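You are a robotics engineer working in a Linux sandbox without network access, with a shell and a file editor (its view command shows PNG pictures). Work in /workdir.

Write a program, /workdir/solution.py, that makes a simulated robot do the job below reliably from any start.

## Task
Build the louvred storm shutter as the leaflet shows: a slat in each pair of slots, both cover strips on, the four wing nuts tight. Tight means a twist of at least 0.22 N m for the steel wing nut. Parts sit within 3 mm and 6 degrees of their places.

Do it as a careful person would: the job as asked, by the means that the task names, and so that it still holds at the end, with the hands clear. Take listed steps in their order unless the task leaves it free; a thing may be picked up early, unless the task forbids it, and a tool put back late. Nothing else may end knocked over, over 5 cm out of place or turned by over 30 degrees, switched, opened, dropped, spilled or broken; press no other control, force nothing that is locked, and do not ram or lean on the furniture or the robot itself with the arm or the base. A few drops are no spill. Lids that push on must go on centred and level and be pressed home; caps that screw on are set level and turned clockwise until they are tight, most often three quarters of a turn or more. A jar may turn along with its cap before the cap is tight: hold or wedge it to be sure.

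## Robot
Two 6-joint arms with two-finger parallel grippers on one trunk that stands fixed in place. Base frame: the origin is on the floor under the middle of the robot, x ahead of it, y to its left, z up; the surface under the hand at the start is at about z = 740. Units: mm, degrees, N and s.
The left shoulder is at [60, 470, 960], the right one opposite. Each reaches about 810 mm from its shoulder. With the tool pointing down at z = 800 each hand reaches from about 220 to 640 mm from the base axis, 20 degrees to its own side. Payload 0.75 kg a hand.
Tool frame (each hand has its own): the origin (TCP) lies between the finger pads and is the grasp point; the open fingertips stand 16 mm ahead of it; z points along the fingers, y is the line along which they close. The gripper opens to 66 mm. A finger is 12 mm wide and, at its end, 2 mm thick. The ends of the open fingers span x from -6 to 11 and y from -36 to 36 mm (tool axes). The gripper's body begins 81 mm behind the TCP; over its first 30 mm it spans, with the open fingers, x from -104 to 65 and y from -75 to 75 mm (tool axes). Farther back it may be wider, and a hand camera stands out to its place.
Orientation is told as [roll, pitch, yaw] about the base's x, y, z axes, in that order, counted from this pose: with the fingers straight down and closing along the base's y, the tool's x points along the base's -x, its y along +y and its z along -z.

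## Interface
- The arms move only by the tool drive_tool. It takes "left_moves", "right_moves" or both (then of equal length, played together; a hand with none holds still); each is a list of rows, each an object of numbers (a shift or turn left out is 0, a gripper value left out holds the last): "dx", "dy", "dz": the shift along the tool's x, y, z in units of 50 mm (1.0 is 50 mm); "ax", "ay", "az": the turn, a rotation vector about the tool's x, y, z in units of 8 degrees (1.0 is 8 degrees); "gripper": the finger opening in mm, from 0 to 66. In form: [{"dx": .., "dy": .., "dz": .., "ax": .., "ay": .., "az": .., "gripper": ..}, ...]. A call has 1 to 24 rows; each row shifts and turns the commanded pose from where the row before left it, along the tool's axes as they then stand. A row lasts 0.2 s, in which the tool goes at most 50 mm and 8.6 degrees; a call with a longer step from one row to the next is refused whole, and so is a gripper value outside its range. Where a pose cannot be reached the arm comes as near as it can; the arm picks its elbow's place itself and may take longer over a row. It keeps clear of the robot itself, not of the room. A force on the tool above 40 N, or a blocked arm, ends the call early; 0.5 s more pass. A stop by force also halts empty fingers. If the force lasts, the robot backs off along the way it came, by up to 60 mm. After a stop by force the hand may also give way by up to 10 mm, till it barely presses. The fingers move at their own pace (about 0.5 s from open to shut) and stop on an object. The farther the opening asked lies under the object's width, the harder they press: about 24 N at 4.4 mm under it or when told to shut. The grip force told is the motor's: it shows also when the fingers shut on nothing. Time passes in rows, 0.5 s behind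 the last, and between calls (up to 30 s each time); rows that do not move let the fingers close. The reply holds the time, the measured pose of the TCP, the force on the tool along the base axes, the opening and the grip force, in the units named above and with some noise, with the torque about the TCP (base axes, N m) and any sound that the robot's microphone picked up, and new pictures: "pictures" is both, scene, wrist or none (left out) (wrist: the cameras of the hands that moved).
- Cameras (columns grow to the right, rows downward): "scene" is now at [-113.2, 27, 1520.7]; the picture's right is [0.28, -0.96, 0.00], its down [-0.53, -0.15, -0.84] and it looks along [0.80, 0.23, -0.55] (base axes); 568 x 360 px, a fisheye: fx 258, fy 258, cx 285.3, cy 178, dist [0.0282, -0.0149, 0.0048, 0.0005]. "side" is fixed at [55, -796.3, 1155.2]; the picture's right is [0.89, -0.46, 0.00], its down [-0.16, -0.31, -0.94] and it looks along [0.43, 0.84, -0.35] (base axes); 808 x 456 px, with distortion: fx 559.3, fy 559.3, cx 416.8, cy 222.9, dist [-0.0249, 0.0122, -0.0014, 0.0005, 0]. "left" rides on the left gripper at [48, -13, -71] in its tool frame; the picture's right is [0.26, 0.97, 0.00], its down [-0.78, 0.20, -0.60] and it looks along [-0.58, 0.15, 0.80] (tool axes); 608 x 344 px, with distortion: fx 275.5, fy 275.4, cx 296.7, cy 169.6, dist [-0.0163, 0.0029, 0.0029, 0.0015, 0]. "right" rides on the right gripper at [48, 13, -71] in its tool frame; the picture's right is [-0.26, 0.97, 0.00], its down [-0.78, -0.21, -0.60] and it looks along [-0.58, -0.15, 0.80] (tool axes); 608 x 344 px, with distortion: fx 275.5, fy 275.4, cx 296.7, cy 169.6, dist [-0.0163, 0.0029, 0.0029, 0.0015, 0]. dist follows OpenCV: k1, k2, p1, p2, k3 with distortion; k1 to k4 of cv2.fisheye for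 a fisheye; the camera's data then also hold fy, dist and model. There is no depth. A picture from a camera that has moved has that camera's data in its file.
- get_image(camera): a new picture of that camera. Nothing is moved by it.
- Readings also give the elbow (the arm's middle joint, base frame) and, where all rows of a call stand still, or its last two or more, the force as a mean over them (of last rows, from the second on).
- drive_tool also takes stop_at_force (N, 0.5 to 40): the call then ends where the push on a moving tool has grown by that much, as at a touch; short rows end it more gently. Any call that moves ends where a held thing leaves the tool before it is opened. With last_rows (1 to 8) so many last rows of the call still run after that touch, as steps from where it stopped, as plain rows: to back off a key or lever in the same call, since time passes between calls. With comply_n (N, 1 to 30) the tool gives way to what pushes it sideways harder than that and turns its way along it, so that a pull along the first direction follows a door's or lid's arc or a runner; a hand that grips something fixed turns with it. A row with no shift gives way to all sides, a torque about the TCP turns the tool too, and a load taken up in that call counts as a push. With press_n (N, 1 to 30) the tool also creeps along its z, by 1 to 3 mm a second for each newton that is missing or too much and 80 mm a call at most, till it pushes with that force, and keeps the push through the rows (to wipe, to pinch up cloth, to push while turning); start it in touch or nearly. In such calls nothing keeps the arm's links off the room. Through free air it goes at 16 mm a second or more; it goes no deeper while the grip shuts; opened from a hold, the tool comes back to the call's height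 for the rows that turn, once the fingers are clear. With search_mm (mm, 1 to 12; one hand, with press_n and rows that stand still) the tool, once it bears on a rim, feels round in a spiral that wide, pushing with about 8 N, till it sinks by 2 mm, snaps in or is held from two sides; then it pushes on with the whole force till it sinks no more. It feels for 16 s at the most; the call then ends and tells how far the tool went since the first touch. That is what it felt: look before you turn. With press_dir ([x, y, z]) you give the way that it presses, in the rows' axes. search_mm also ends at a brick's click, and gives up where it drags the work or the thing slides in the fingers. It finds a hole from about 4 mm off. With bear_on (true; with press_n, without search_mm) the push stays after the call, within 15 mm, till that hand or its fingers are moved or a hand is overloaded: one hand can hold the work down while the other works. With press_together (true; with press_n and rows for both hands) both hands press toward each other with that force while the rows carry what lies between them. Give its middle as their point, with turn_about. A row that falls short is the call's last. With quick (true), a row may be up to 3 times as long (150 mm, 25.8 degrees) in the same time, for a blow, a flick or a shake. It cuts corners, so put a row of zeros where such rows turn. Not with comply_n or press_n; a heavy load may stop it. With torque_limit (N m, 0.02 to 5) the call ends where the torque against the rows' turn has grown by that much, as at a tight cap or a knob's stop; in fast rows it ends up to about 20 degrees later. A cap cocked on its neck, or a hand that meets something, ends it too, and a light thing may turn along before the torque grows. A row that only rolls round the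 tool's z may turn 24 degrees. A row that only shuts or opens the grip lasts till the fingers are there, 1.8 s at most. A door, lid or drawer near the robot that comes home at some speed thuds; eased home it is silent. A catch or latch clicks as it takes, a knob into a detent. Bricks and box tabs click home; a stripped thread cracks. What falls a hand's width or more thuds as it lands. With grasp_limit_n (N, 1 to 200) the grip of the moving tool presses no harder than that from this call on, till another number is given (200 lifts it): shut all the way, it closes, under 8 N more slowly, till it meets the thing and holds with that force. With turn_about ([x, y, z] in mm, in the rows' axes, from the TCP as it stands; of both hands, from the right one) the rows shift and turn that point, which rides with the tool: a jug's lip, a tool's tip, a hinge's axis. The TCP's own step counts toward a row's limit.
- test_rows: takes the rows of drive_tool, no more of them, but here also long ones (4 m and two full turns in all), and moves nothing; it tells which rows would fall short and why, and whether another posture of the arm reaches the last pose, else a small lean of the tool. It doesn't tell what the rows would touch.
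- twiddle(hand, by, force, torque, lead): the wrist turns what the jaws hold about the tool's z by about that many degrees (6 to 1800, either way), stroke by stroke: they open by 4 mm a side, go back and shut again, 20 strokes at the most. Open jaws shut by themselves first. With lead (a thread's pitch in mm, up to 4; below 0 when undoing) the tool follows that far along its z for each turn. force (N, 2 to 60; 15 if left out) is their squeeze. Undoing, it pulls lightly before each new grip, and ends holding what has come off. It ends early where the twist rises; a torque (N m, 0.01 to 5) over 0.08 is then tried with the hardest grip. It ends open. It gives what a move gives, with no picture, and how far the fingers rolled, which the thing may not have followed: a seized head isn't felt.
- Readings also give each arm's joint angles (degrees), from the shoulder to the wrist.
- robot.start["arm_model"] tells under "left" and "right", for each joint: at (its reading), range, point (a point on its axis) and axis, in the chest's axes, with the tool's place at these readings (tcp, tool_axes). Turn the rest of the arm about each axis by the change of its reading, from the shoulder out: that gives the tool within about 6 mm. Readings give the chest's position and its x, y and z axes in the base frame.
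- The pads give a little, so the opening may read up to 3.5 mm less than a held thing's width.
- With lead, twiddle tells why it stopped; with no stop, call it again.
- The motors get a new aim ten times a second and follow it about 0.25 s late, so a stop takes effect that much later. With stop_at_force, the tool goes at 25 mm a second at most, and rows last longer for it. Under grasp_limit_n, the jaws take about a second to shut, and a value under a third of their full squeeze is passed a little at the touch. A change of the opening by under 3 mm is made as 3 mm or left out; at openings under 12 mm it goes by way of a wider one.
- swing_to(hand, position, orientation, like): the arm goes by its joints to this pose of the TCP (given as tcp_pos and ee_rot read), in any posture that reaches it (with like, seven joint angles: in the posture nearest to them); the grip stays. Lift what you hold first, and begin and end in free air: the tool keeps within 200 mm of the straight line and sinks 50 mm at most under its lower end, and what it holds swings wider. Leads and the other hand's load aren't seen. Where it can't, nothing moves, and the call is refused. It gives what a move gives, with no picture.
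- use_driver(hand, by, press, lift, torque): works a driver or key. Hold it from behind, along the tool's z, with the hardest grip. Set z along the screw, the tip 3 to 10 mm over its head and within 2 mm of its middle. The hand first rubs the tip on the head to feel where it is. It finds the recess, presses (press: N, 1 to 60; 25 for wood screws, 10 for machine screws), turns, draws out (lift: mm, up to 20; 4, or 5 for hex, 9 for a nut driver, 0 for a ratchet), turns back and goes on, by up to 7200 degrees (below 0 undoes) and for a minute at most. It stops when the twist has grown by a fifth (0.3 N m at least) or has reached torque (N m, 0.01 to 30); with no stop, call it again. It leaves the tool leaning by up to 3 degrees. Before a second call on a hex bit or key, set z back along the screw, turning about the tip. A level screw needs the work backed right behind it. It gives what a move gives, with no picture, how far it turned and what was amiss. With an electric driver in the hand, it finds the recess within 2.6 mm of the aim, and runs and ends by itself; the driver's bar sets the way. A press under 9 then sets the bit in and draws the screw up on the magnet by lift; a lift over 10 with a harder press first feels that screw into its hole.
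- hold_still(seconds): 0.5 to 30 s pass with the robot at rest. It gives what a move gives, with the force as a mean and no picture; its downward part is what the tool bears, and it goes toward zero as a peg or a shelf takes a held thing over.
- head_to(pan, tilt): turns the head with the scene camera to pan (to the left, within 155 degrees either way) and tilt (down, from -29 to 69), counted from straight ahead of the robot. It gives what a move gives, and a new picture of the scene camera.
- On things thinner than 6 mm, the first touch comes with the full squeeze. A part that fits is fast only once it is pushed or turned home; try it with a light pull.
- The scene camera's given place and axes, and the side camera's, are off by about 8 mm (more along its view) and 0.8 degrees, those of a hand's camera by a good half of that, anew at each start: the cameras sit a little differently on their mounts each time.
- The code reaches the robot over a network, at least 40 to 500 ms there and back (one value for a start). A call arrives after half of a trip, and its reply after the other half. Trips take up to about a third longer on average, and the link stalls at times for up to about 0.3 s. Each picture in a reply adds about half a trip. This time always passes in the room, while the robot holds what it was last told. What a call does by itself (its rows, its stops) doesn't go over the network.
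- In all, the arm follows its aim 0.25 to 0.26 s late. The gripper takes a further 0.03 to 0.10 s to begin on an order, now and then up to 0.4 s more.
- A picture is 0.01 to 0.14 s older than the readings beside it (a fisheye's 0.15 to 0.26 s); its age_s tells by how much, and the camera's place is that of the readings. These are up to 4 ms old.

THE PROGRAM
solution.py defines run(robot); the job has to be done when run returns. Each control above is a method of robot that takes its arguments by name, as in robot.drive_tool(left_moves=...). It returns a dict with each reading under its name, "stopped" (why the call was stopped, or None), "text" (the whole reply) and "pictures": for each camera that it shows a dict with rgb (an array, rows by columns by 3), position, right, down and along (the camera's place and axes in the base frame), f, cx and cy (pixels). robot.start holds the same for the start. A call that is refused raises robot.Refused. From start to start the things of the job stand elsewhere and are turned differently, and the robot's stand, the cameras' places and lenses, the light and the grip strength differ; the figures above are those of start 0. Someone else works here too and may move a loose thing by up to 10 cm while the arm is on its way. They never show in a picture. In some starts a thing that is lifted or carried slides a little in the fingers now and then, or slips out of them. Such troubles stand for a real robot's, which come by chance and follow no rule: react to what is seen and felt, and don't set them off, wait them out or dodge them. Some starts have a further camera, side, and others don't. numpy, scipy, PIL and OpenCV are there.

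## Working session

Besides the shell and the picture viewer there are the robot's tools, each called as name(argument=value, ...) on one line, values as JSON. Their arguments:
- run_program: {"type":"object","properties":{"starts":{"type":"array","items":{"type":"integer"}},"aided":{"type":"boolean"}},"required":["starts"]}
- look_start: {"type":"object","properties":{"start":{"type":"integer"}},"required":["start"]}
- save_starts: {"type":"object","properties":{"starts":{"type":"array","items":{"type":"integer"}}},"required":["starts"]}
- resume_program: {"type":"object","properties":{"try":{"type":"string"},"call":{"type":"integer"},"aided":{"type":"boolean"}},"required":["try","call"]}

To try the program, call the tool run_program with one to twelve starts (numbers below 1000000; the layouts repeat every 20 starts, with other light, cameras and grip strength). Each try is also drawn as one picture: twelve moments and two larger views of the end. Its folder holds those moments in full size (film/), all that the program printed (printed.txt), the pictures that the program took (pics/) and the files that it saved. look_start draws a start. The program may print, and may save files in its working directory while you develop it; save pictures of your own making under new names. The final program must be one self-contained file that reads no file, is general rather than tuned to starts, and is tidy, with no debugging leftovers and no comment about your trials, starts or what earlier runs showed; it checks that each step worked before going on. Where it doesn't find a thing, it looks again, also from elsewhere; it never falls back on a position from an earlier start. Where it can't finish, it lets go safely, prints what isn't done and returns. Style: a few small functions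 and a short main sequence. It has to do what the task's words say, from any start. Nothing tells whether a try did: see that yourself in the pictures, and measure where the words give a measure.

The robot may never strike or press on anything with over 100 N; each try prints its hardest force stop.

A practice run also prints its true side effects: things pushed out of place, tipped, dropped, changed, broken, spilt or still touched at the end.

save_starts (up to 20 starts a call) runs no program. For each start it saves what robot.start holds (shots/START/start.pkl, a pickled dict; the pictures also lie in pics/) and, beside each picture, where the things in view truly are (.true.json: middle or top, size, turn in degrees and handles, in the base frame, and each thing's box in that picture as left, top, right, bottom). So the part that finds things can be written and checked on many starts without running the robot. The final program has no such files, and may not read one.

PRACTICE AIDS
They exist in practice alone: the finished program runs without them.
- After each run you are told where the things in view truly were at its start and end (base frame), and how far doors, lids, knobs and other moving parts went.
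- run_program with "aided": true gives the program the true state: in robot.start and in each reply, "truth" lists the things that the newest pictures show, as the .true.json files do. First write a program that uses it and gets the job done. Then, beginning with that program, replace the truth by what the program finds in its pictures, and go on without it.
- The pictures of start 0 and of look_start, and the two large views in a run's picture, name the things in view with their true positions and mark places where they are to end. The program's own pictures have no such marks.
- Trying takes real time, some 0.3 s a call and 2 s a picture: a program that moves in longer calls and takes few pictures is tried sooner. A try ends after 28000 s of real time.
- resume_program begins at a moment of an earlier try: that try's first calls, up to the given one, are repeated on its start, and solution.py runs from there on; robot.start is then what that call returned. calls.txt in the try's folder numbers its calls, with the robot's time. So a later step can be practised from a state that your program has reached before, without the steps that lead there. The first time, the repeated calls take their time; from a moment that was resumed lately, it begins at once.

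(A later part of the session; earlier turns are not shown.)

```bash
cd /workdir && ls && wc -l src/*.py && cat solution.py && cat dev.py
```

```text
__pycache__
crop.py
dev.py
fits.pkl
lib0.py
ls_starts.py
mont.py
pics
runs
shots
solution.py
src
src_v0
start0
t1.py
t10.py
t11.py
t12.py
t13.py
t14.py
t15.py
t16.py
t17.py
t18.py
t19.py
t2.py
t20.py
t21.py
t22.py
t23.py
t24.py
t3.py
t4.py
t5.py
t6.py
t7.py
t8.py
t9.py
truth.py
v
vis0.py
   85 src/a_base.py
   69 src/b_parts.py
  200 src/c_vision.py
  228 src/d_arm.py
  113 src/e_calib.py
  177 src/f_bench.py
  202 src/g_handling.py
   92 src/h_steps.py
   12 src/z_main.py
 1178 total
import sys,pickle,traceback; sys.path.insert(0,'/workdir')
import dev; from dev import note,sketch
c=dev.load(); from core import *
def attempt(b,name,f,*a):
    for k in range(3):
        try: f(b,*a); dev.save(name,b); return
        except Failed as e:
            note('FAILED',name,e); print('failed',name,e)
            if not any(x.load for x in b.arms) or k==2: raise
def run(robot):
    try:
        robot=dev.Spy(robot,0); dev.trace(); b=Bench(robot)
        prepare(b,robot); b.survey()
        note('found',[sum(p.kind is k for p in b.loose) for k in (SLAT,STRIP,NUT)])
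        dev.save('surveyed',b)
        for i,slot in enumerate(SLOTS): attempt(b,f'slat{i}',fit_slat,slot)
        for i,x in enumerate((108,-108)): attempt(b,f'strip{i}',fit_strip,x)
    except Exception: note(traceback.format_exc()); print('EXCEPTION')
"""Development helpers: joins the source parts, logs, checkpoints."""
import glob, pickle, sys, os, types, numpy as np
np.set_printoptions(suppress=True, linewidth=170, precision=2)
LOG=[None]; CALLS=[0]
def note(*a):
    s=' '.join(str(np.round(x,2)) if isinstance(x,(float,np.ndarray,np.floating)) else str(x) for x in a)
    if LOG[0]: LOG[0].write(f'[{CALLS[0]}] {s}\n'); LOG[0].flush()
    else: print(s)
def load():
    m=types.ModuleType('core'); m.note=note; m.sketch=sketch; sys.modules['core']=m
    for f in sorted(glob.glob('/workdir/src/*.py')): exec(compile(open(f).read(),f,'exec'),m.__dict__)
    return m
class Spy:
    def __init__(s,robot,calls=0):
        s._r=robot; s.start=robot.start; s.Refused=robot.Refused; CALLS[0]=calls; LOG[0]=open('log.txt','w'); s.last=robot.start
    def __getattr__(s,n):
        def f(**k):
            CALLS[0]+=1; r=getattr(s._r,n)(**k)
            if 'left_tcp_pos' in r: s.last=r
            if r.get('stopped'): note('STOP',n,r['stopped'])
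            if 'sound' in r or 'heard' in r: note('SOUND',r.get('sound'),r.get('heard'))
            return r
        return f
    def __getstate__(s): return {}
    def __setstate__(s,d): pass
def save(name,obj):
    pickle.dump((CALLS[0],obj),open(name+'.pkl','wb')); note('checkpoint',name,CALLS[0])
def restore(path): return pickle.load(open(path,'rb'))
SK=[0]
def sketch(view,items,zoom=2):
    import cv2,core
    im=cv2.resize(view.lens['rgb'][...,::-1],None,fx=zoom,fy=zoom,interpolation=cv2.INTER_CUBIC)
    for m,P in items:
        seen,_=m.visible(view,P)
        for u in view.project(core.apply(P,m.points[seen])): cv2.circle(im,tuple(((u+.5)*zoom).astype(int)),0,(0,0,255),-1)
    SK[0]+=1; cv2.imwrite(f'sk{CALLS[0]:04d}_{SK[0]}.jpg',im)
def relink(b,robot=None):
    import core
    K={k.name:k for k in vars(core).values() if isinstance(k,core.Kind)}
    for a in b.arms:
        a.robot=robot
        if hasattr(a,'bias'): a.command=a.command-a.bias; del a.bias
    for p in b.loose+b.built+[a.load for a in b.arms if a.load]: p.kind=K[p.kind.name]
    return b
def resume(robot,name):
    t=robot.start['time']
    for f in sorted(glob.glob(f'/workdir/runs/*/{name}.pkl'),reverse=True):
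        n,b=restore(f)
        if any(abs(a.reply['time']-t)<1.5 and np.allclose(a.reply['left_tcp_pos'],robot.start['left_tcp_pos'],atol=1.5) for a in b.arms):
            for a in b.arms:
                if not hasattr(a,'lens'):
                    import core; from t20 import pic; a.lens=core.View(pic(sorted(glob.glob(os.path.dirname(f)+f'/pics/*{a.name}.png'))[0]),None)
            robot=Spy(robot,n); note('resumed',f); return robot,relink(b,robot),os.path.dirname(f)
    raise SystemExit('no checkpoint')
def trace():
    import core
    out=open('trace.txt','w'); send=core.Arm.send
    def f(a,commands,gripper=None,**o):
        goal=commands[-1]+core.sag(commands[-1]); r=send(a,commands,gripper,**o); p=a.pose
        out.write(f"[{CALLS[0]}] {a.name[0]} n{len(commands)} g{gripper} q{np.round(a.q,2)} e{np.round(a.q-goal,2)} p{np.round(p[:3,3],1)} low{a.points(p)[:,2].min():.0f} F{a.force} M{a.reply[a.name+'_moment']} o{a.opening}\n".replace('  ',' ').replace('  ',' ')); out.flush(); return r
    core.Arm.send=f
```

```bash
cd /workdir && cat src/a_base.py src/b_parts.py src/c_vision.py
```

```text
import functools
import itertools
from collections import namedtuple

import cv2
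import numpy as np
from numpy.linalg import inv, norm
from scipy.optimize import least_squares


class Failed(Exception):
    """A step did not work."""


# ---------------------------------------------------------------- geometry

X, Y, Z = np.eye(3)


def shift(x=0.0, y=0.0, z=0.0):
    pose = np.eye(4)
    pose[:3, 3] = x, y, z
    return pose


def turn(vector):
    """The pose that turns by a rotation vector, in degrees."""
    pose = np.eye(4)
    pose[:3, :3] = cv2.Rodrigues(np.radians(np.asarray(vector, float)))[0]
    return pose


def twist(six):
    return shift(*six[:3]) @ turn(six[3:])


def untwist(pose):
    """The shift and the rotation vector of a pose."""
    r = pose[:3, :3]
    sine = np.array([r[2, 1] - r[1, 2], r[0, 2] - r[2, 0], r[1, 0] - r[0, 1]]) / 2
    angle = np.arctan2(norm(sine), (np.trace(r) - 1) / 2)
    vector = sine / np.sinc(angle / np.pi) if angle < 3 else cv2.Rodrigues(r.copy())[0].ravel()
    return np.r_[pose[:3, 3], np.degrees(vector)]


def apply(pose, points):
    return np.asarray(points, float) @ pose[:3, :3].T + pose[:3, 3]


def between(a, b, part):
    return a @ twist(untwist(inv(a) @ b) * part)


def unit(vectors):
    return vectors / (norm(vectors, axis=-1, keepdims=True) + 1e-9)


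def heading(vector):
    return np.degrees(np.arctan2(vector[1], vector[0]))


def wrap(angle, period=360):
    return (angle + period / 2) % period - period / 2


def grid(low, high, step):
    axes = [np.linspace(a, b, int(np.ceil((b - a) / step)) + 1) for a, b in zip(low, high)]
    return np.stack(np.meshgrid(*axes, indexing="ij"), -1).reshape(-1, len(axes))


def cloud(boxes, step=16):
    return np.concatenate([grid(low, high, step) for low, high in boxes])


def gap(points, things):
    """The least distance from points to things, each a pose and its boxes (low corner, high corner)."""
    least = np.inf
    for pose, boxes in things:
        local = apply(inv(pose), points)
        for low, high in boxes:
            least = min(least, np.square(np.maximum(low - local, local - high).clip(0)).sum(1).min())
    return np.sqrt(least)


DOWN = turn(180 * Y)


# ---------------------------------------------------------------- the parts
# The world's origin lies on the table under the middle of the shutter frame: x ahead, y to the left, z up.

TABLE = 740
FRAME_TOP = 43.3
FRAME_BARS = [((90, -184, 0), (126, 184, FRAME_TOP)), ((-126, -184, 0), (-90, 184, FRAME_TOP)),
              ((-126, 158, 0), (126, 184, FRAME_TOP)), ((-126, -184, 0), (126, -158, FRAME_TOP))]
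NUT_HALF = np.array([((3.5, -5, 0), (7, 5, 12)), ((-5, 3.5, 0), (5, 7, 12)), ((7, -2, 8), (19, 2, 13)), ((14, -2, 13), (18, 2, 19))])
NUT_BOXES = [*NUT_HALF, *np.sort(NUT_HALF * (-1, -1, 1), axis=1)]
SLOTS = [126 - 36 * i for i in range(8)]
STRIP_TOP, STUD_TOP = 55.3, 63.5
STUDS = [(108, 120), (108, -120), (-108, 120), (-108, -120)]
LEAFLET_BOXES = [((0.46 * z - 8, -216, z), (210, 216, z + 35)) for z in range(0, 280, 35)]
BEHIND_THE_FRAME = (shift(185) @ turn(25 * Y), [((0, -280, 0), (200, 280, 320))])
TEAL, WHITE, YELLOW, STEEL = (-1, 0.6, 0.4), (0.3, 0.3, 0.4), (0.5, 0.5, -1), (-0.5, 0, 1)


def frame_edges():
    top, edges = FRAME_TOP, []
    for s in (1, -1):
        edges += [((126 * s, -184, top), (126 * s, 184, top), Z, s * X), ((-126, 184 * s, top), (126, 184 * s, top), Z, s * Y),
                  ((126 * s, -140, 0), (126 * s, 140, 0), -Z, s * X), ((-80, 184 * s, 0), (80, 184 * s, 0), -Z, s * Y),
                  ((-90, 158.1 * s, top), (90, 158.1 * s, top), Z, -s * Y), ((-90, 158.1 * s, 0), (90, 158.1 * s, 0), -Z, -s * Y),
                  ((90 * s, -158, 0), (90 * s, 158, 0), -Z, -s * X)]
        tooth = 158
        for y in SLOTS:
            left, right = y - 12.7, y - 25.6
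            edges += [((90 * s, tooth, top), (90 * s, left, top), Z, -s * X),
                      ((100.2 * s, left, top), (100.2 * s, right, top), Z, -s * X),
                      ((90 * s, left, top), (100.2 * s, left, top), Z, -Y)]
            tooth = right
    return edges


def box_edges(low, high):
    edges = []
    for axis in range(3):
        i, j = (axis + 1) % 3, (axis + 2) % 3
        for side_i, side_j in ((1, 1), (1, -1), (-1, 1), (-1, -1)):
            first, second = side_i * np.eye(3)[i], side_j * np.eye(3)[j]
            start = np.where(first + second > 0, high, low)
            edges.append((start, np.where(np.eye(3)[axis], high, start), first, second))
    return edges


def ring_edges(middle, radius, angles=range(0, 360, 30)):
    """The rim of a level disc or, with a radius below zero, of a hole."""
    rays = [turn(angle * Z)[:3, :2].T for angle in angles]
    return [(middle + radius * out - along, middle + radius * out + along, Z, out) for out, along in rays]


def slat_edges():
    """The slat's edges are rounded, so they show a little inside its box."""
    return box_edges((-98.5, -3, -23.3), (98.5, 3, 23.3))


def strip_edges():
    return box_edges((-184, -18, 0), (184, 18, 12)) + ring_edges(12 * Z + 120 * X, -4.6) + ring_edges(12 * Z - 120 * X, -4.6)


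def nut_edges():
    edges = ring_edges(12 * Z, -4.15) + ring_edges(12 * Z, 7.2, [a + b for a in (0, 180) for b in range(30, 151, 15)])
    for s in (1, -1):
        ridge = np.array([(7.5 * s, 0, 13.2), (11 * s, 0, 17.7), (16 * s, 0, 20), (19 * s, 0, 18)])
        edges += [(a + 2 * out, b + 2 * out, np.cross(b - a, s * Y), out) for a, b in zip(ridge, ridge[1:]) for out in (Y, -Y)]
        edges += [(ridge[-1] - 2 * Y, ridge[-1] + 2 * Y, Z + 0.6 * s * X, s * X)]
    return edges


# ---------------------------------------------------------------- pictures

# A fitted pose; how many edge points bear it out, their share along the part's worse axis and in all; how firmly they fix it.
Fit = namedtuple("Fit", "pose hits share overall information")


class View:
    """A picture, with the pose of its camera in the world."""

    def __init__(self, picture, pose):
        self.lens, self.pose = picture, pose
        self.rgb = cv2.GaussianBlur(picture["rgb"].astype(np.float32), (0, 0), 0.7)
        self.height, self.width = self.rgb.shape[:2]
        soft = cv2.GaussianBlur(self.rgb, (0, 0), 1.2)
        most, least = soft.max(2), soft.min(2)
        black = ((most < 85) & (most - least < 0.3 * most + 2)).astype(np.uint8)
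        block = np.ones((5, 5))
        self.covered = cv2.dilate(cv2.morphologyEx(black, cv2.MORPH_OPEN, block), block)

    def project(self, points):
        """Pixels of world points; what lies far out of view lands outside the picture."""
        p, lens, k = apply(inv(self.pose), points), self.lens, self.lens["dist"]
        x, y = (p[..., i] / np.maximum(p[..., 2], 1e-3) for i in (0, 1))
        r2 = x * x + y * y + 1e-12
        if lens["model"] == "fisheye":
            t = np.arctan(np.sqrt(r2))
            gain = t * (1 + k[0] * t**2 + k[1] * t**4 + k[2] * t**6 + k[3] * t**8) / np.sqrt(r2)
            u, v = x * gain, y * gain
        else:
            near = r2 < 4
            r2 = np.minimum(r2, 4)
            gain = 1 + k[0] * r2 + k[1] * r2**2 + k[4] * r2**3
            u = x * gain + near * (2 * k[2] * x * y + k[3] * (r2 + 2 * x * x))
            v = y * gain + near * (2 * k[3] * x * y + k[2] * (r2 + 2 * y * y))
        return np.stack([u * lens["f"] + lens["cx"], v * lens["fy"] + lens["cy"]], -1).clip(-5e3, 5e3)

    def inside(self, pixels, margin=3):
        return np.all((pixels > margin) & (pixels < np.array([self.width, self.height]) - 1 - margin), -1)

    def shows(self, point):
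        pixel = self.project(point)
        return self.inside(pixel) and not self.covered[int(pixel[1]), int(pixel[0])]

    def against_table(self):
        """How much bluer and how much brighter than the brown table each pixel is, as logarithms."""
        red, green, blue = np.moveaxis(np.log(self.rgb + 5), 2, 0)
        brown = (self.covered == 0) & (blue < red - 0.2) & (green < red - 0.15)
        return [image - (np.median(image[brown]) if brown.any() else 0) for image in (blue - red, green)]


def sample(image, pixels):
    u, v = pixels[..., 0].astype(np.float32), pixels[..., 1].astype(np.float32)
    return cv2.remap(image, u, v, cv2.INTER_LINEAR, borderMode=cv2.BORDER_REPLICATE)


def told_pose(picture):
    """The camera's pose in the base frame, as the picture tells it."""
    u, _, vt = np.linalg.svd(np.c_[picture["right"], picture["down"], picture["along"]])
    pose = shift(*picture["position"])
    pose[:3, :3] = u @ vt
    return pose


def hidden(eye, points, boxes):
    """Which points a box (low corner, high corner) hides from the eye."""
    ray = points - eye + 1e-9
    low, high = np.moveaxis(np.array(boxes, float), 1, 0)[:, :, None]
    a, b = (low + 0.8 - eye) / ray, (high - 0.8 - eye) / ray
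    enter, leave = np.minimum(a, b).max(2), np.maximum(a, b).min(2)
    return ((enter < leave) & (enter < 1) & (enter > 0)).any(0)


class Model:
    """A part as points on its edges, each with the edge's direction and the normals of its two faces."""

    def __init__(self, edges, boxes, colour, step=4):
        rows = []
        for a, b, *normals in np.array(edges, float):
            length = norm(b - a)
            count = max(1, round(length / step))
            trim = min(2.0, 0.3 * length) / length
            parts = np.linspace(trim, 1 - trim, count) if count > 1 else [0.5]
            rows += [[a + (b - a) * t, (b - a) / length, *unit(np.array(normals))] for t in parts]
        self.points, self.along, self.first, self.second = np.moveaxis(np.array(rows), 1, 0)
        self.crosswise = abs(self.along[:, 0]) < 0.7
        self.boxes, self.colour = boxes, np.array(colour, np.float32)

    def visible(self, view, pose, screens=()):
        """The edge points in view, with the direction on the part that leads into their brighter face."""
        eye = apply(inv(pose), view.pose[:3, 3])
        sight = unit(eye - self.points)
        facing = np.array([(sight * n).sum(1) for n in (self.first, self.second)])
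        world = apply(pose, self.points)
        seen = (facing.max(0) > 0.1) & view.inside(view.project(world))
        for screen_pose, boxes in [(pose, self.boxes), *screens]:
            seen[seen] = ~hidden(apply(inv(screen_pose), view.pose[:3, 3]), apply(inv(screen_pose), world[seen]), boxes)
        light = np.where(facing > 0.03, [self.first @ pose[2, :3], self.second @ pose[2, :3]], -9)
        seen &= abs(light[0] - light[1]) > 0.3
        first_wins = (light[0] > light[1])[:, None]
        own, other = np.where(first_wins, self.first, self.second), np.where(first_wins, self.second, self.first)
        return seen, own * (own * other).sum(1, keepdims=True) - other

    def match(self, view, pose, reach, screens=()):
        """For each edge point in view: its index, and the pixel, normal and weight of an edge within reach pixels."""
        seen, inward = self.visible(view, pose, screens)
        points = self.points[seen]
        if not len(points):
            return np.zeros(0, int), np.zeros((0, 2)), np.zeros((0, 2)), np.zeros(0)
        pixels = view.project(apply(pose, points))
        along = unit(view.project(apply(pose, points + 0.3 * self.along[seen])) - pixels)
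        normal = along[:, ::-1] * [-1, 1]
        normal *= np.sign(((view.project(apply(pose, points + 0.3 * inward[seen])) - pixels) * normal).sum(1))[:, None]
        steps = np.arange(-reach - 1, reach + 1.01, 0.5)
        line = pixels[:, None] + steps[:, None] * normal[:, None]
        profile = sum(sample(view.rgb, line + k * along[:, None]) for k in (-1, 0, 1)) / 3
        slope, steps = profile[:, 2:] - profile[:, :-2], steps[1:-1]
        strength = np.minimum(norm(slope, axis=2), 6 * slope @ self.colour).clip(0)
        covered = sample(view.covered, line)[:, 1:-1] > 0
        peak = (strength >= np.roll(strength, 1, 1)) & (strength > np.roll(strength, -1, 1)) & (strength > 3) & ~covered
        peak[:, [0, -1]] = False
        score = np.sqrt(strength) * peak * np.exp(-0.5 * (steps / reach) ** 2)
        row, best = np.arange(len(points)), score.argmax(1).clip(1, len(steps) - 2)
        a, b, c = (strength[row, best + k] for k in (-1, 0, 1))
        offset = steps[best] + 0.5 * np.clip(0.5 * (a - c) / np.minimum(a - 2 * b + c, -1e-6), -0.5, 0.5)
        weight, free = np.minimum(b / 12, 1) * (score[row, best] > 0), ~covered[:, len(steps) // 2]
        return np.flatnonzero(seen)[free], (pixels + offset[:, None] * normal)[free], normal[free], weight[free]

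    def fit(self, views, pose, spread, reaches=(12, 8, 5, 3, 2.5), screens=(), about=np.eye(4), nudge=np.zeros(6)):
        """The pose that lays the edges on the pictures; spread is how far each freedom of the frame about may be off."""
        prior, moved = 1 / np.square(np.asarray(spread, float) + 1e-4), twist(nudge)
        start, back = pose @ about, inv(about)
        for reach in reaches:
            matches = [self.match(view, start @ moved @ back, reach, screens) for view in views]
            index, weight = (np.concatenate([m[k] for m in matches]) for k in (0, 3))

            def misfit(by):
                points = apply(start @ by @ back, self.points)
                return np.concatenate([((v.project(points[m[0]]) - m[1]) * m[2]).sum(1) for v, m in zip(views, matches)])

            error = misfit(moved)
            slopes = np.stack([(misfit(moved @ twist(0.01 * e)) - error) / 0.01 for e in np.eye(6)], 1)
            for _ in range(3):
                weighted = slopes.T * weight / (1 + (4 * error / reach) ** 2) ** 2
                information = weighted @ slopes
                pull = weighted @ error + prior * untwist(moved)
                moved = moved @ twist(-np.linalg.solve(information + np.diag(prior), pull))
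                error = misfit(moved)
        pixels_per_mm = max(view.lens["f"] / norm(view.pose[:3, 3] - pose[:3, 3]) for view in views)
        hit, crosswise = (abs(error) < 0.8 + 0.5 * pixels_per_mm) & (weight > 0), self.crosswise[index]
        share = min(hit[crosswise == way].sum() / max((crosswise == way).sum(), 10) for way in set(self.crosswise))
        return Fit(start @ moved @ back, hit.sum(), share, hit.sum() / max(len(hit), 20), information)

    def search(self, views, pose, spread, tries=12, **options):
        """The best of fits that begin here and there within the spread."""
        nudges = np.random.default_rng(0).normal(size=(tries, 6)) * spread
        best = self.fit(views, pose, spread, **options)
        for nudge in nudges:
            if best.share > 0.85:
                break
            best = max(best, self.fit(views, pose, spread, nudge=nudge, **options), key=lambda fit: fit.hits * (fit.share + 0.2))
        return best

    def outline(self, view, pose, scale):
        """The part's shape in a picture shrunk by scale."""
        mask = np.zeros((round(view.height * scale), round(view.width * scale)), np.uint8)
        for low, high in self.boxes:
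            points = apply(pose, grid(low, high, 20))
            local = apply(inv(view.pose), points)
            points = points[(local[:, 2] > 10) & (abs(local[:, :2]).max(1) < 2 * local[:, 2])]
            if len(points) > 2:
                corners = np.round(((view.project(points) + 0.5) * scale - 0.5) * 16).astype(np.int32)
                cv2.fillConvexPoly(mask, cv2.convexHull(corners), 1, cv2.LINE_8, 4)
        return mask.astype(np.float32)


def mosaic(views, images, low, high, z, step):
    """Images of the views laid on the level plane z, rows along x and columns along y; near views count most."""
    x, y = np.meshgrid(np.arange(low[0], high[0], step), np.arange(low[1], high[1], step), indexing="ij")
    places, total, weights = np.stack([x, y, np.full(x.shape, z)], -1), 0, 1e-6
    for view, image in zip(views, images):
        pixels = view.project(places)
        weight = view.inside(pixels, 0) * (sample(view.covered, pixels) == 0) * (300 / norm(places - view.pose[:3, 3], axis=2)) ** 4
        total, weights = total + weight * sample(np.float32(image), pixels), weights + weight
    return np.float32(total / weights)


def best_places(image, template, angles):
    """The peaks (score, row and column, angle) at which the template covers the image, the best first."""
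    size, best, turned = int(np.hypot(*template.shape)) | 1, np.full(image.shape, -1e9), np.zeros(image.shape)
    for angle in angles:
        matrix = cv2.getRotationMatrix2D(((template.shape[1] - 1) / 2, (template.shape[0] - 1) / 2), float(angle), 1)
        matrix[:, 2] += (size - np.array(template.shape[::-1])) / 2
        cover = cv2.filter2D(image, -1, cv2.warpAffine(template, matrix, (size, size)), borderType=cv2.BORDER_CONSTANT)
        turned[cover > best] = angle
        best = np.maximum(best, cover)
    peaks = np.argwhere(best >= cv2.dilate(best, np.ones((13, 13))))
    found = [(best[tuple(p)] / template.clip(0).sum(), p, turned[tuple(p)]) for p in peaks]
    return sorted(found, key=lambda peak: -peak[0])
```

```bash
cd /workdir && cat src/d_arm.py src/e_calib.py
```

```text
# ---------------------------------------------------------------- the arms

UPPER_ARM, UPPER_ARM_SET, FOREARM, HAND = 305.85, 11.22, 300.05, 199.7
LOWEST, HIGHEST = np.array([-120, -60, 23, -150, 16, -172]), np.array([120, 69.5, 165, 150, 121, 172])
HAND_BODY = [((-22, -76, -102), (22, 76, -72)), ((20, -25, -94), (66, 25, -66)),
             ((-110, -24, -155), (-30, 24, -92)), ((-38, -32, -230), (25, 32, -100))]
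BODY_POINTS = cloud(HAND_BODY)
FOREARM_BOX = ((-35, -35, -FOREARM), (35, 35, 20))
STAND = [((-300, -480, -220), (132, 480, -122)), ((-80, -80, -122), (80, 80, 60)),
         ((-300, 300, -122), (30, 640, 800)), ((-300, -640, -122), (30, -300, 800))]
FINGERTIP = DOWN @ shift(-3.5, 0, -16)
CRUISE = 100


def finger_boxes(opening, solid=True):
    """The tapering fingers as a stack of boxes, or as the cross-sections at which these begin."""
    depths, boxes = (16, 16, 12, 8, 4, 0, -5, -12, -25, -40, -72), []
    for front, back in zip(depths, depths[1:]):
        low, high, thick = (np.interp(-back, (-16, 12, 40, 72), v) for v in ((-1.5, -12, -23, -33), (8.5, 16, 24, 33), (2, 15, 27, 27)))
        boxes += [((low, y, back), (high, y + thick, front if solid else back)) for y in (opening / 2, -opening / 2 - thick)]
    return boxes


@functools.lru_cache(None)
def finger_points(opening):
    return cloud(finger_boxes(opening, False), 12)


def forward(q):
    """The tool's pose, seen from the shoulder, at six joint angles."""
    elbow = turn(q[0] * Z) @ turn((q[1] + UPPER_ARM_SET) * Y) @ shift(z=UPPER_ARM)
    wrist = elbow @ turn((q[2] - UPPER_ARM_SET) * Y) @ shift(z=FOREARM)
    return wrist @ turn(q[3] * Z) @ turn(q[4] * Y) @ turn(q[5] * Z) @ shift(z=HAND)


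def inverse(pose):
    """The joint angles, elbow up, for a pose seen from the shoulder; the arm stretches where it is too short."""
    wrist = pose[:3, 3] - HAND * pose[:3, 2]
    d = norm(wrist)
    slope = np.degrees(np.arccos(wrist[2] / d))
    upper = slope - np.degrees(np.arccos(min(1, (UPPER_ARM**2 + d * d - FOREARM**2) / (2 * UPPER_ARM * d))))
    fore = slope + np.degrees(np.arccos(min(1, (FOREARM**2 + d * d - UPPER_ARM**2) / (2 * FOREARM * d))))
    r = (turn(heading(wrist) * Z) @ turn(fore * Y)).T @ pose
    return np.array([heading(wrist), upper - UPPER_ARM_SET, fore - upper + UPPER_ARM_SET,
                     heading(r[:2, 2]), np.degrees(np.arccos(np.clip(r[2, 2], -1, 1))), heading((-r[2, 0], r[2, 1]))])


def sag(q):
    """How far the arm's weight bends each joint from its command."""
    angles = np.radians([q[1] + UPPER_ARM_SET, q[1] + q[2], q[3], q[4]])
    (upper, fore, roll, pitch), cosine = np.sin(angles), np.cos(angles)
    return np.array([0, 1.06 * upper + 0.52 * fore, 0.7 * fore, -0.45 * roll * pitch * fore,
                     0.4 * (cosine[2] * cosine[3] * fore + pitch * cosine[1]), 0])


def drag(q):
    """How far friction makes each joint trail its command."""
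    return np.array([0.33, 0.28 + 0.36 * sag(q)[1], 0.38, 0.17, 0.15, 0.23])


class Arm:
    """One arm, commanded by joint angles. Its true pose is the reading corrected by base, zero and mount."""

    def __init__(self, robot, name):
        self.robot, self.name = robot, name
        self.side = 1 if name == "left" else -1
        self.shoulder = shift(60, 470 * self.side, 960)
        self.base, self.zero = self.shoulder, np.zeros(6)
        self.other, self.load, self.held, self.leaflet = None, None, None, BEHIND_THE_FRAME
        self.read(robot.start)
        self.lens = View(robot.start["pictures"][name], None)
        self.mount = inv(self.shoulder @ forward(self.q)) @ told_pose(self.lens.lens)
        self.command = self.q - sag(self.q)
        self.rest_posture = np.array([20 * self.side, -25, 105, 0, 95, 0.0])

    def read(self, reply):
        self.reply = reply
        roll, pitch, yaw = reply[self.name + "_ee_rot"]
        told = shift(*reply[self.name + "_tcp_pos"]) @ turn(yaw * Z) @ turn(pitch * Y) @ turn(roll * X) @ DOWN
        self.q = inverse(inv(self.shoulder) @ told)
        self.opening, self.grip_force = reply[self.name + "_opening"], reply[self.name + "_grip_force"]
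        self.force = np.array(reply[self.name + "_contact_force"])
        if self.load:
            self.load.pose = self.pose @ self.held

    def pose_at(self, q):
        return self.base @ forward(q + self.zero)

    def joints_for(self, pose):
        return inverse(inv(self.base) @ pose) - self.zero

    @property
    def pose(self):
        return self.pose_at(self.q)

    def slack(self, pose):
        """The degrees left to the nearest joint limit at this pose; below zero it is out of reach."""
        q = self.joints_for(pose)
        return min((q - LOWEST).min(), (HIGHEST - q).min())

    def send(self, commands, gripper=None, **options):
        """Plays joint commands, one to a row."""
        poses = [forward(c) for c in [self.command, *commands]]
        steps = [untwist(inv(a) @ b) / np.repeat([50, 8], 3) for a, b in zip(poses, poses[1:])]
        rows = [dict(zip(("dx", "dy", "dz", "ax", "ay", "az"), step.tolist())) for step in steps]
        if gripper is not None:
            rows[0]["gripper"] = float(gripper)
        for i in range(0, len(rows), 24):
            self.read(self.robot.drive_tool(**{self.name + "_moves": rows[i:i + 24]}, **options))
            if self.reply["stopped"] or "as far as the arm can" in self.reply["text"]:
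                self.command = self.q - sag(self.q)
                note("SHORT", self.name, self.reply["text"][self.reply["text"].find("as far as") - 60:][:200])
                raise Failed(f"the {self.name} arm is stopped: {self.reply['stopped'] or 'it cannot go on'}")
        self.command = commands[-1]

    def follow(self, path, **options):
        """Runs through joint angles, each commanded ahead by the sag and the friction that it will meet."""
        rows, before, last = [], self.q, self.command
        for q in np.clip(path, LOWEST - 2, HIGHEST + 2):
            command = q - sag(q) + drag(q) * np.tanh((q - before) / 0.05)
            for count in itertools.count(1):
                part = np.linspace(last, command, count + 1)
                steps = np.array([untwist(inv(forward(a)) @ forward(b)) for a, b in zip(part, part[1:])])
                if norm(steps[:, :3], axis=1).max() < 48 and norm(steps[:, 3:], axis=1).max() < 8.4:
                    break
            rows, before, last = [*rows, *part[1:]], q, command
        self.send(rows, **options)

    def line(self, *poses, step=10):
        """Goes straight from pose to pose, by step mm a row."""
        path = []
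        for start, end in zip([self.pose, *poses], poses):
            way = untwist(inv(start) @ end)
            count = int(max(norm(way[:3]) / step, norm(way[3:]) / min(step, 8))) + 1
            path += [self.joints_for(between(start, end, (i + 1) / count)) for i in range(count)]
        self.follow(path)

    def miss(self, pose, points, ahead=np.zeros(3)):
        """How far these points of the tool are from where they would be at a pose; the way ahead counts less."""
        errors = apply(self.pose, points) - apply(pose, points)
        return norm(errors - 0.7 * np.outer(errors @ ahead, ahead), axis=1).max()

    def settle(self, pose, tolerance, points=((0, 0, 12),), ahead=np.zeros(3), tries=14):
        """Nudges each joint across its friction until these points of the tool are within tolerance."""
        target, boost = self.joints_for(pose), np.zeros(6)
        for _ in range(tries):
            if self.miss(pose, points, ahead) < tolerance:
                return True
            before, error = self.q, target - self.q
            way, active = np.sign(error), abs(error) > [0.06, 0.06, 0.1, 0.15, 0.15, 0.15]
            self.send([np.where(active, target + (drag(target) + boost) * way, before) - sag(target)])
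            moved = active & ((self.q - before) * way > 0.1)
            self.command = self.command + 0.5 * moved * (self.q - sag(target) + drag(target) * way - self.command)
            boost = np.where(active & ~moved, boost + 0.1, 0)
        return self.miss(pose, points, ahead) < tolerance

    def grip(self, opening, **options):
        self.send([self.command] * 2, gripper=opening, **options)
        return self.opening

    def open(self):
        if self.opening < 60:
            self.grip(66)

    def rest(self):
        self.read(self.robot.hold_still(seconds=0.5))

    def look(self):
        self.rest()
        return View(self.robot.get_image(camera=self.name)["pictures"][self.name], self.pose @ self.mount)

    def forearm(self, q):
        return self.pose_at(q) @ inv(turn(q[3] * Z) @ turn(q[4] * Y) @ turn(q[5] * Z) @ shift(z=HAND))

    def forearm_points(self, q):
        return apply(self.forearm(q), cloud([FOREARM_BOX], 70))

    def shape(self):
        """The hand and the forearm as they stand."""
        return [(self.pose, HAND_BODY + finger_boxes(self.opening)), (self.forearm(self.q), [FOREARM_BOX])]

    def points(self, pose):
        """Points of the hand, and of what it holds, with the tool at this pose."""
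        load = [apply(self.held, self.load.kind.cloud)] if self.load else []
        return apply(pose, np.concatenate([BODY_POINTS, finger_points(round(self.opening)), *load]))

    def tall_things(self):
        load = [(self.other.load.pose, self.other.load.kind.boxes)] if self.other.load else []
        return [self.leaflet, (self.base, STAND), (self.other.base, STAND), *self.other.shape(), *load]

    def is_free(self, q, things):
        """Whether, in this posture, the hand is above all that lies on the table and clear of these things."""
        points = self.points(self.pose_at(q))
        return points[:, 2].min() > CRUISE - 10 and gap(np.r_[points, self.forearm_points(q)], things) > 18

    def raised(self, pose):
        """The posture at, or straight above, this pose in which the hand may travel."""
        rise = max(0, CRUISE - self.points(pose)[:, 2].min())
        return self.joints_for(shift(z=rise) @ pose).clip(LOWEST, HIGHEST)

    def route(self, start, goal):
        """Postures by way of which the hand gets freely from one to the other."""
        things, random = self.tall_things(), np.random.default_rng(0)
        for trial in range(150):
            vias = [start + (goal - start) * part for part in np.sort(random.uniform(0, 1, min(trial, 1 + trial % 2)))]
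            vias = [(q + min(1, trial / 30) * random.normal((0, -15, -5, 0, 0, 0), (12, 10, 15, 15, 15, 5)) - (0, 6, 0, 0, 0, 0)).clip(LOWEST, HIGHEST) for q in vias]
            legs = [np.linspace(a, b, int(abs(b - a).max() / 3) + 3)[1:] for a, b in zip([start, *vias], [*vias, goal])]
            if all(self.is_free(q, things) for q in random.permutation(np.concatenate(legs)[:-1])):
                return [*vias, goal]
        raise Failed(f"the {self.name} arm finds no free way")

    def travel(self, pose):
        """Goes up, over and down to a pose; an empty other hand gets out of the way first."""
        if not self.other.load and pose is not None:
            self.other.park()
        start = self.raised(self.pose)
        if abs(start - self.q).max() > 1:
            self.line(self.pose_at(start), step=15)
        for q in self.route(start, self.rest_posture if pose is None else self.raised(pose)):
            self.follow([q])
        if pose is not None and self.points(pose)[:, 2].min() < CRUISE:
            self.line(pose, step=15)

    def park(self):
        if abs(self.q - self.rest_posture).max() > 5:
            self.travel(None)


# ---------------------------------------------------------------- calibration on the frame

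FRAME = Model(frame_edges(), FRAME_BARS, TEAL)
FREE = (50, 50, 50, 10, 10, 10)


def is_teal(rgb):
    return (rgb @ np.float32(TEAL) > 0.25 * rgb[..., 1] + 2).astype(np.float32)


def find_frame(robot):
    """A view of the head camera, and the frame's pose in the base frame that it shows."""
    for pan, tilt in ((0, 52), (20, 60), (-20, 42)):
        picture = robot.head_to(pan=pan, tilt=tilt)["pictures"]["scene"]
        view = View(picture, told_pose(picture))
        low, step = np.array([100, -600]), 4
        teal = mosaic([view], [is_teal(view.rgb)], low, (900, 600), TABLE + 30, step)
        ring = np.ones((252 // step, 368 // step), np.float32)
        ring[12:-12, 10:-10] = -0.3
        score, middle, yaw = best_places(teal, ring, range(-40, 41, 2))[0]
        if score > 0.5:
            rough = shift(*(low + step * middle), TABLE) @ turn(yaw * Z)
            return view, FRAME.fit([view], rough, (20, 20, 0, 0, 0, 3), (4, 3, 2, 2)).pose
    raise Failed("the frame is not to be seen")


def find_leaflet(view, frame):
    """The room that the leaflet takes up."""
    low, step = frame[:2, 3] + (140, -400), 4
    pale = mosaic([view], [np.sign(view.against_table()[0] - 0.16) * (1 - is_teal(view.rgb))], low, low + (200, 800), TABLE, step)
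    foot = np.pad(np.ones((3, 416 // step), np.float32), ((3, 0), (4, 4)), constant_values=-1)
    score, middle, yaw = best_places(pale, foot, range(-24, 25))[0]
    pose = inv(frame) @ shift(*(low + step * middle), TABLE) @ turn(yaw * Z)
    note("leaflet", untwist(pose)[[0, 1, 5]], score)
    return (pose, LEAFLET_BOXES) if score > 0.7 else BEHIND_THE_FRAME


def frame_in(view):
    """The frame's fit in a hand camera's picture whose pose may be several degrees off."""
    small = cv2.resize(view.rgb, None, fx=0.25, fy=0.25, interpolation=cv2.INTER_AREA)
    free = cv2.resize(view.covered, small.shape[1::-1], interpolation=cv2.INTER_NEAREST) == 0
    teal, best = np.pad((2 * is_teal(small) - 1) * free, 12), (-np.inf, None)
    for roll in (-6, -3, 0, 3, 6):
        rolled = view.pose @ turn(roll * Z) @ inv(view.pose)
        _, score, _, place = cv2.minMaxLoc(cv2.matchTemplate(teal, FRAME.outline(view, rolled, 0.25), cv2.TM_CCORR))
        if score > best[0]:
            pan, tilt = np.degrees((np.array(place) - 12) * 3.6 / view.lens["f"])
            best = (score, view.pose @ turn((-tilt, pan, 0)) @ inv(view.pose) @ rolled)
    return FRAME.fit([view], best[1], FREE, (14, 10, 7, 5, 3, 2.5, 2.5))


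def calibration_postures(arm, count):
    """Postures, as unlike each other as can be, in which the hand's camera has a good view of the frame."""
    random, lens, found = np.random.default_rng(0), arm.lens, []
    while len(found) < 120:
        roll, pitch, yaw = random.uniform((-50, -35, -130), (50, 40, 130))
        pose = shift(*random.uniform((-260, -300, 130), (20, 300, 270))) @ turn(yaw * Z) @ turn(pitch * Y) @ turn(roll * X) @ DOWN
        lens.pose = pose @ arm.mount
        if arm.slack(pose) > 6 and lens.pose[2, 3] > 170 and (pose - arm.base)[0, 3] > 190:
            pixels = lens.project(FRAME.points[::8])
            if (lens.inside(pixels) & (sample(lens.covered, pixels[None])[0] == 0)).mean() > 0.5:
                found.append(arm.joints_for(pose))
    found = np.array(found)
    scaled, chosen = found / found.std(0), [0]
    while len(chosen) < count:
        chosen.append(norm(scaled[:, None] - scaled[chosen], axis=2).min(1).argmax())
    rest, order = [found[i] for i in chosen], [arm.q]
    while rest:
        order.append(rest.pop(int(np.argmin([abs(q - order[-1]).max() for q in rest]))))
    return order[1:]


def solve_calibration(arm, sightings, base, mount):
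    """Fits the arm's base, joint zeros and camera mount to sightings (joints, view, fit); returns their misfits."""
    spread = np.repeat([20, 2, 3, 4, 0.5], [3, 3, 6, 3, 3])
    floor = np.diag(np.repeat([0.3, 0.05], 3) ** 2)
    cameras = [inv(fit.pose) @ view.pose for _, view, fit in sightings]
    weights = []
    for camera, (_, _, fit) in zip(cameras, sightings):
        carry = np.stack([untwist(inv(camera) @ twist(1e-3 * e) @ camera) * 1e3 for e in np.eye(6)], 1)
        doubt = carry @ inv(fit.information + 1e-4 * np.eye(6)) @ carry.T
        weights.append(np.linalg.cholesky(inv(doubt + floor)).T)

    def misfit(x):
        arm.base, arm.zero, arm.mount = base @ twist(x[:6]), x[6:12], mount @ twist(x[12:])
        errors = [w @ untwist(inv(arm.pose_at(s[0]) @ arm.mount) @ camera) for s, camera, w in zip(sightings, cameras, weights)]
        return np.concatenate([*errors, x / spread])

    solution = least_squares(misfit, np.zeros(18), loss="soft_l1", x_scale=spread, ftol=1e-4)
    return norm(misfit(solution.x)[:-18].reshape(-1, 6), axis=1)


def calibrate(arm):
    """Finds where the hand truly is, from views of the frame in many postures."""
    base, mount, shots = arm.base, arm.mount, []
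    for q in calibration_postures(arm, 16):
        arm.travel(arm.pose_at(q))
        view = arm.look()
        shots.append((arm.q, view))
    for sight in (frame_in, frame_in, lambda view: FRAME.fit([view], np.eye(4), FREE, (4, 2.5, 2))):
        sightings = [(q, view, sight(view)) for q, view in shots]
        good = [s for s in sightings if s[2].share > 0.5 and s[2].hits > 100]
        if len(good) < 3:
            raise Failed(f"the {arm.name} hand's camera does not find the frame")
        misfits = solve_calibration(arm, good, base, mount)
        for q, view in shots:
            view.pose = arm.pose_at(q) @ arm.mount
        note("calib", arm.name, len(good), np.median(misfits), misfits.max())
    note(arm.zero, untwist(inv(base) @ arm.base), untwist(inv(mount) @ arm.mount))
    if np.median(misfits) > 4 or len(good) < 8:
        raise Failed(f"the {arm.name} arm's views of the frame do not agree")
```

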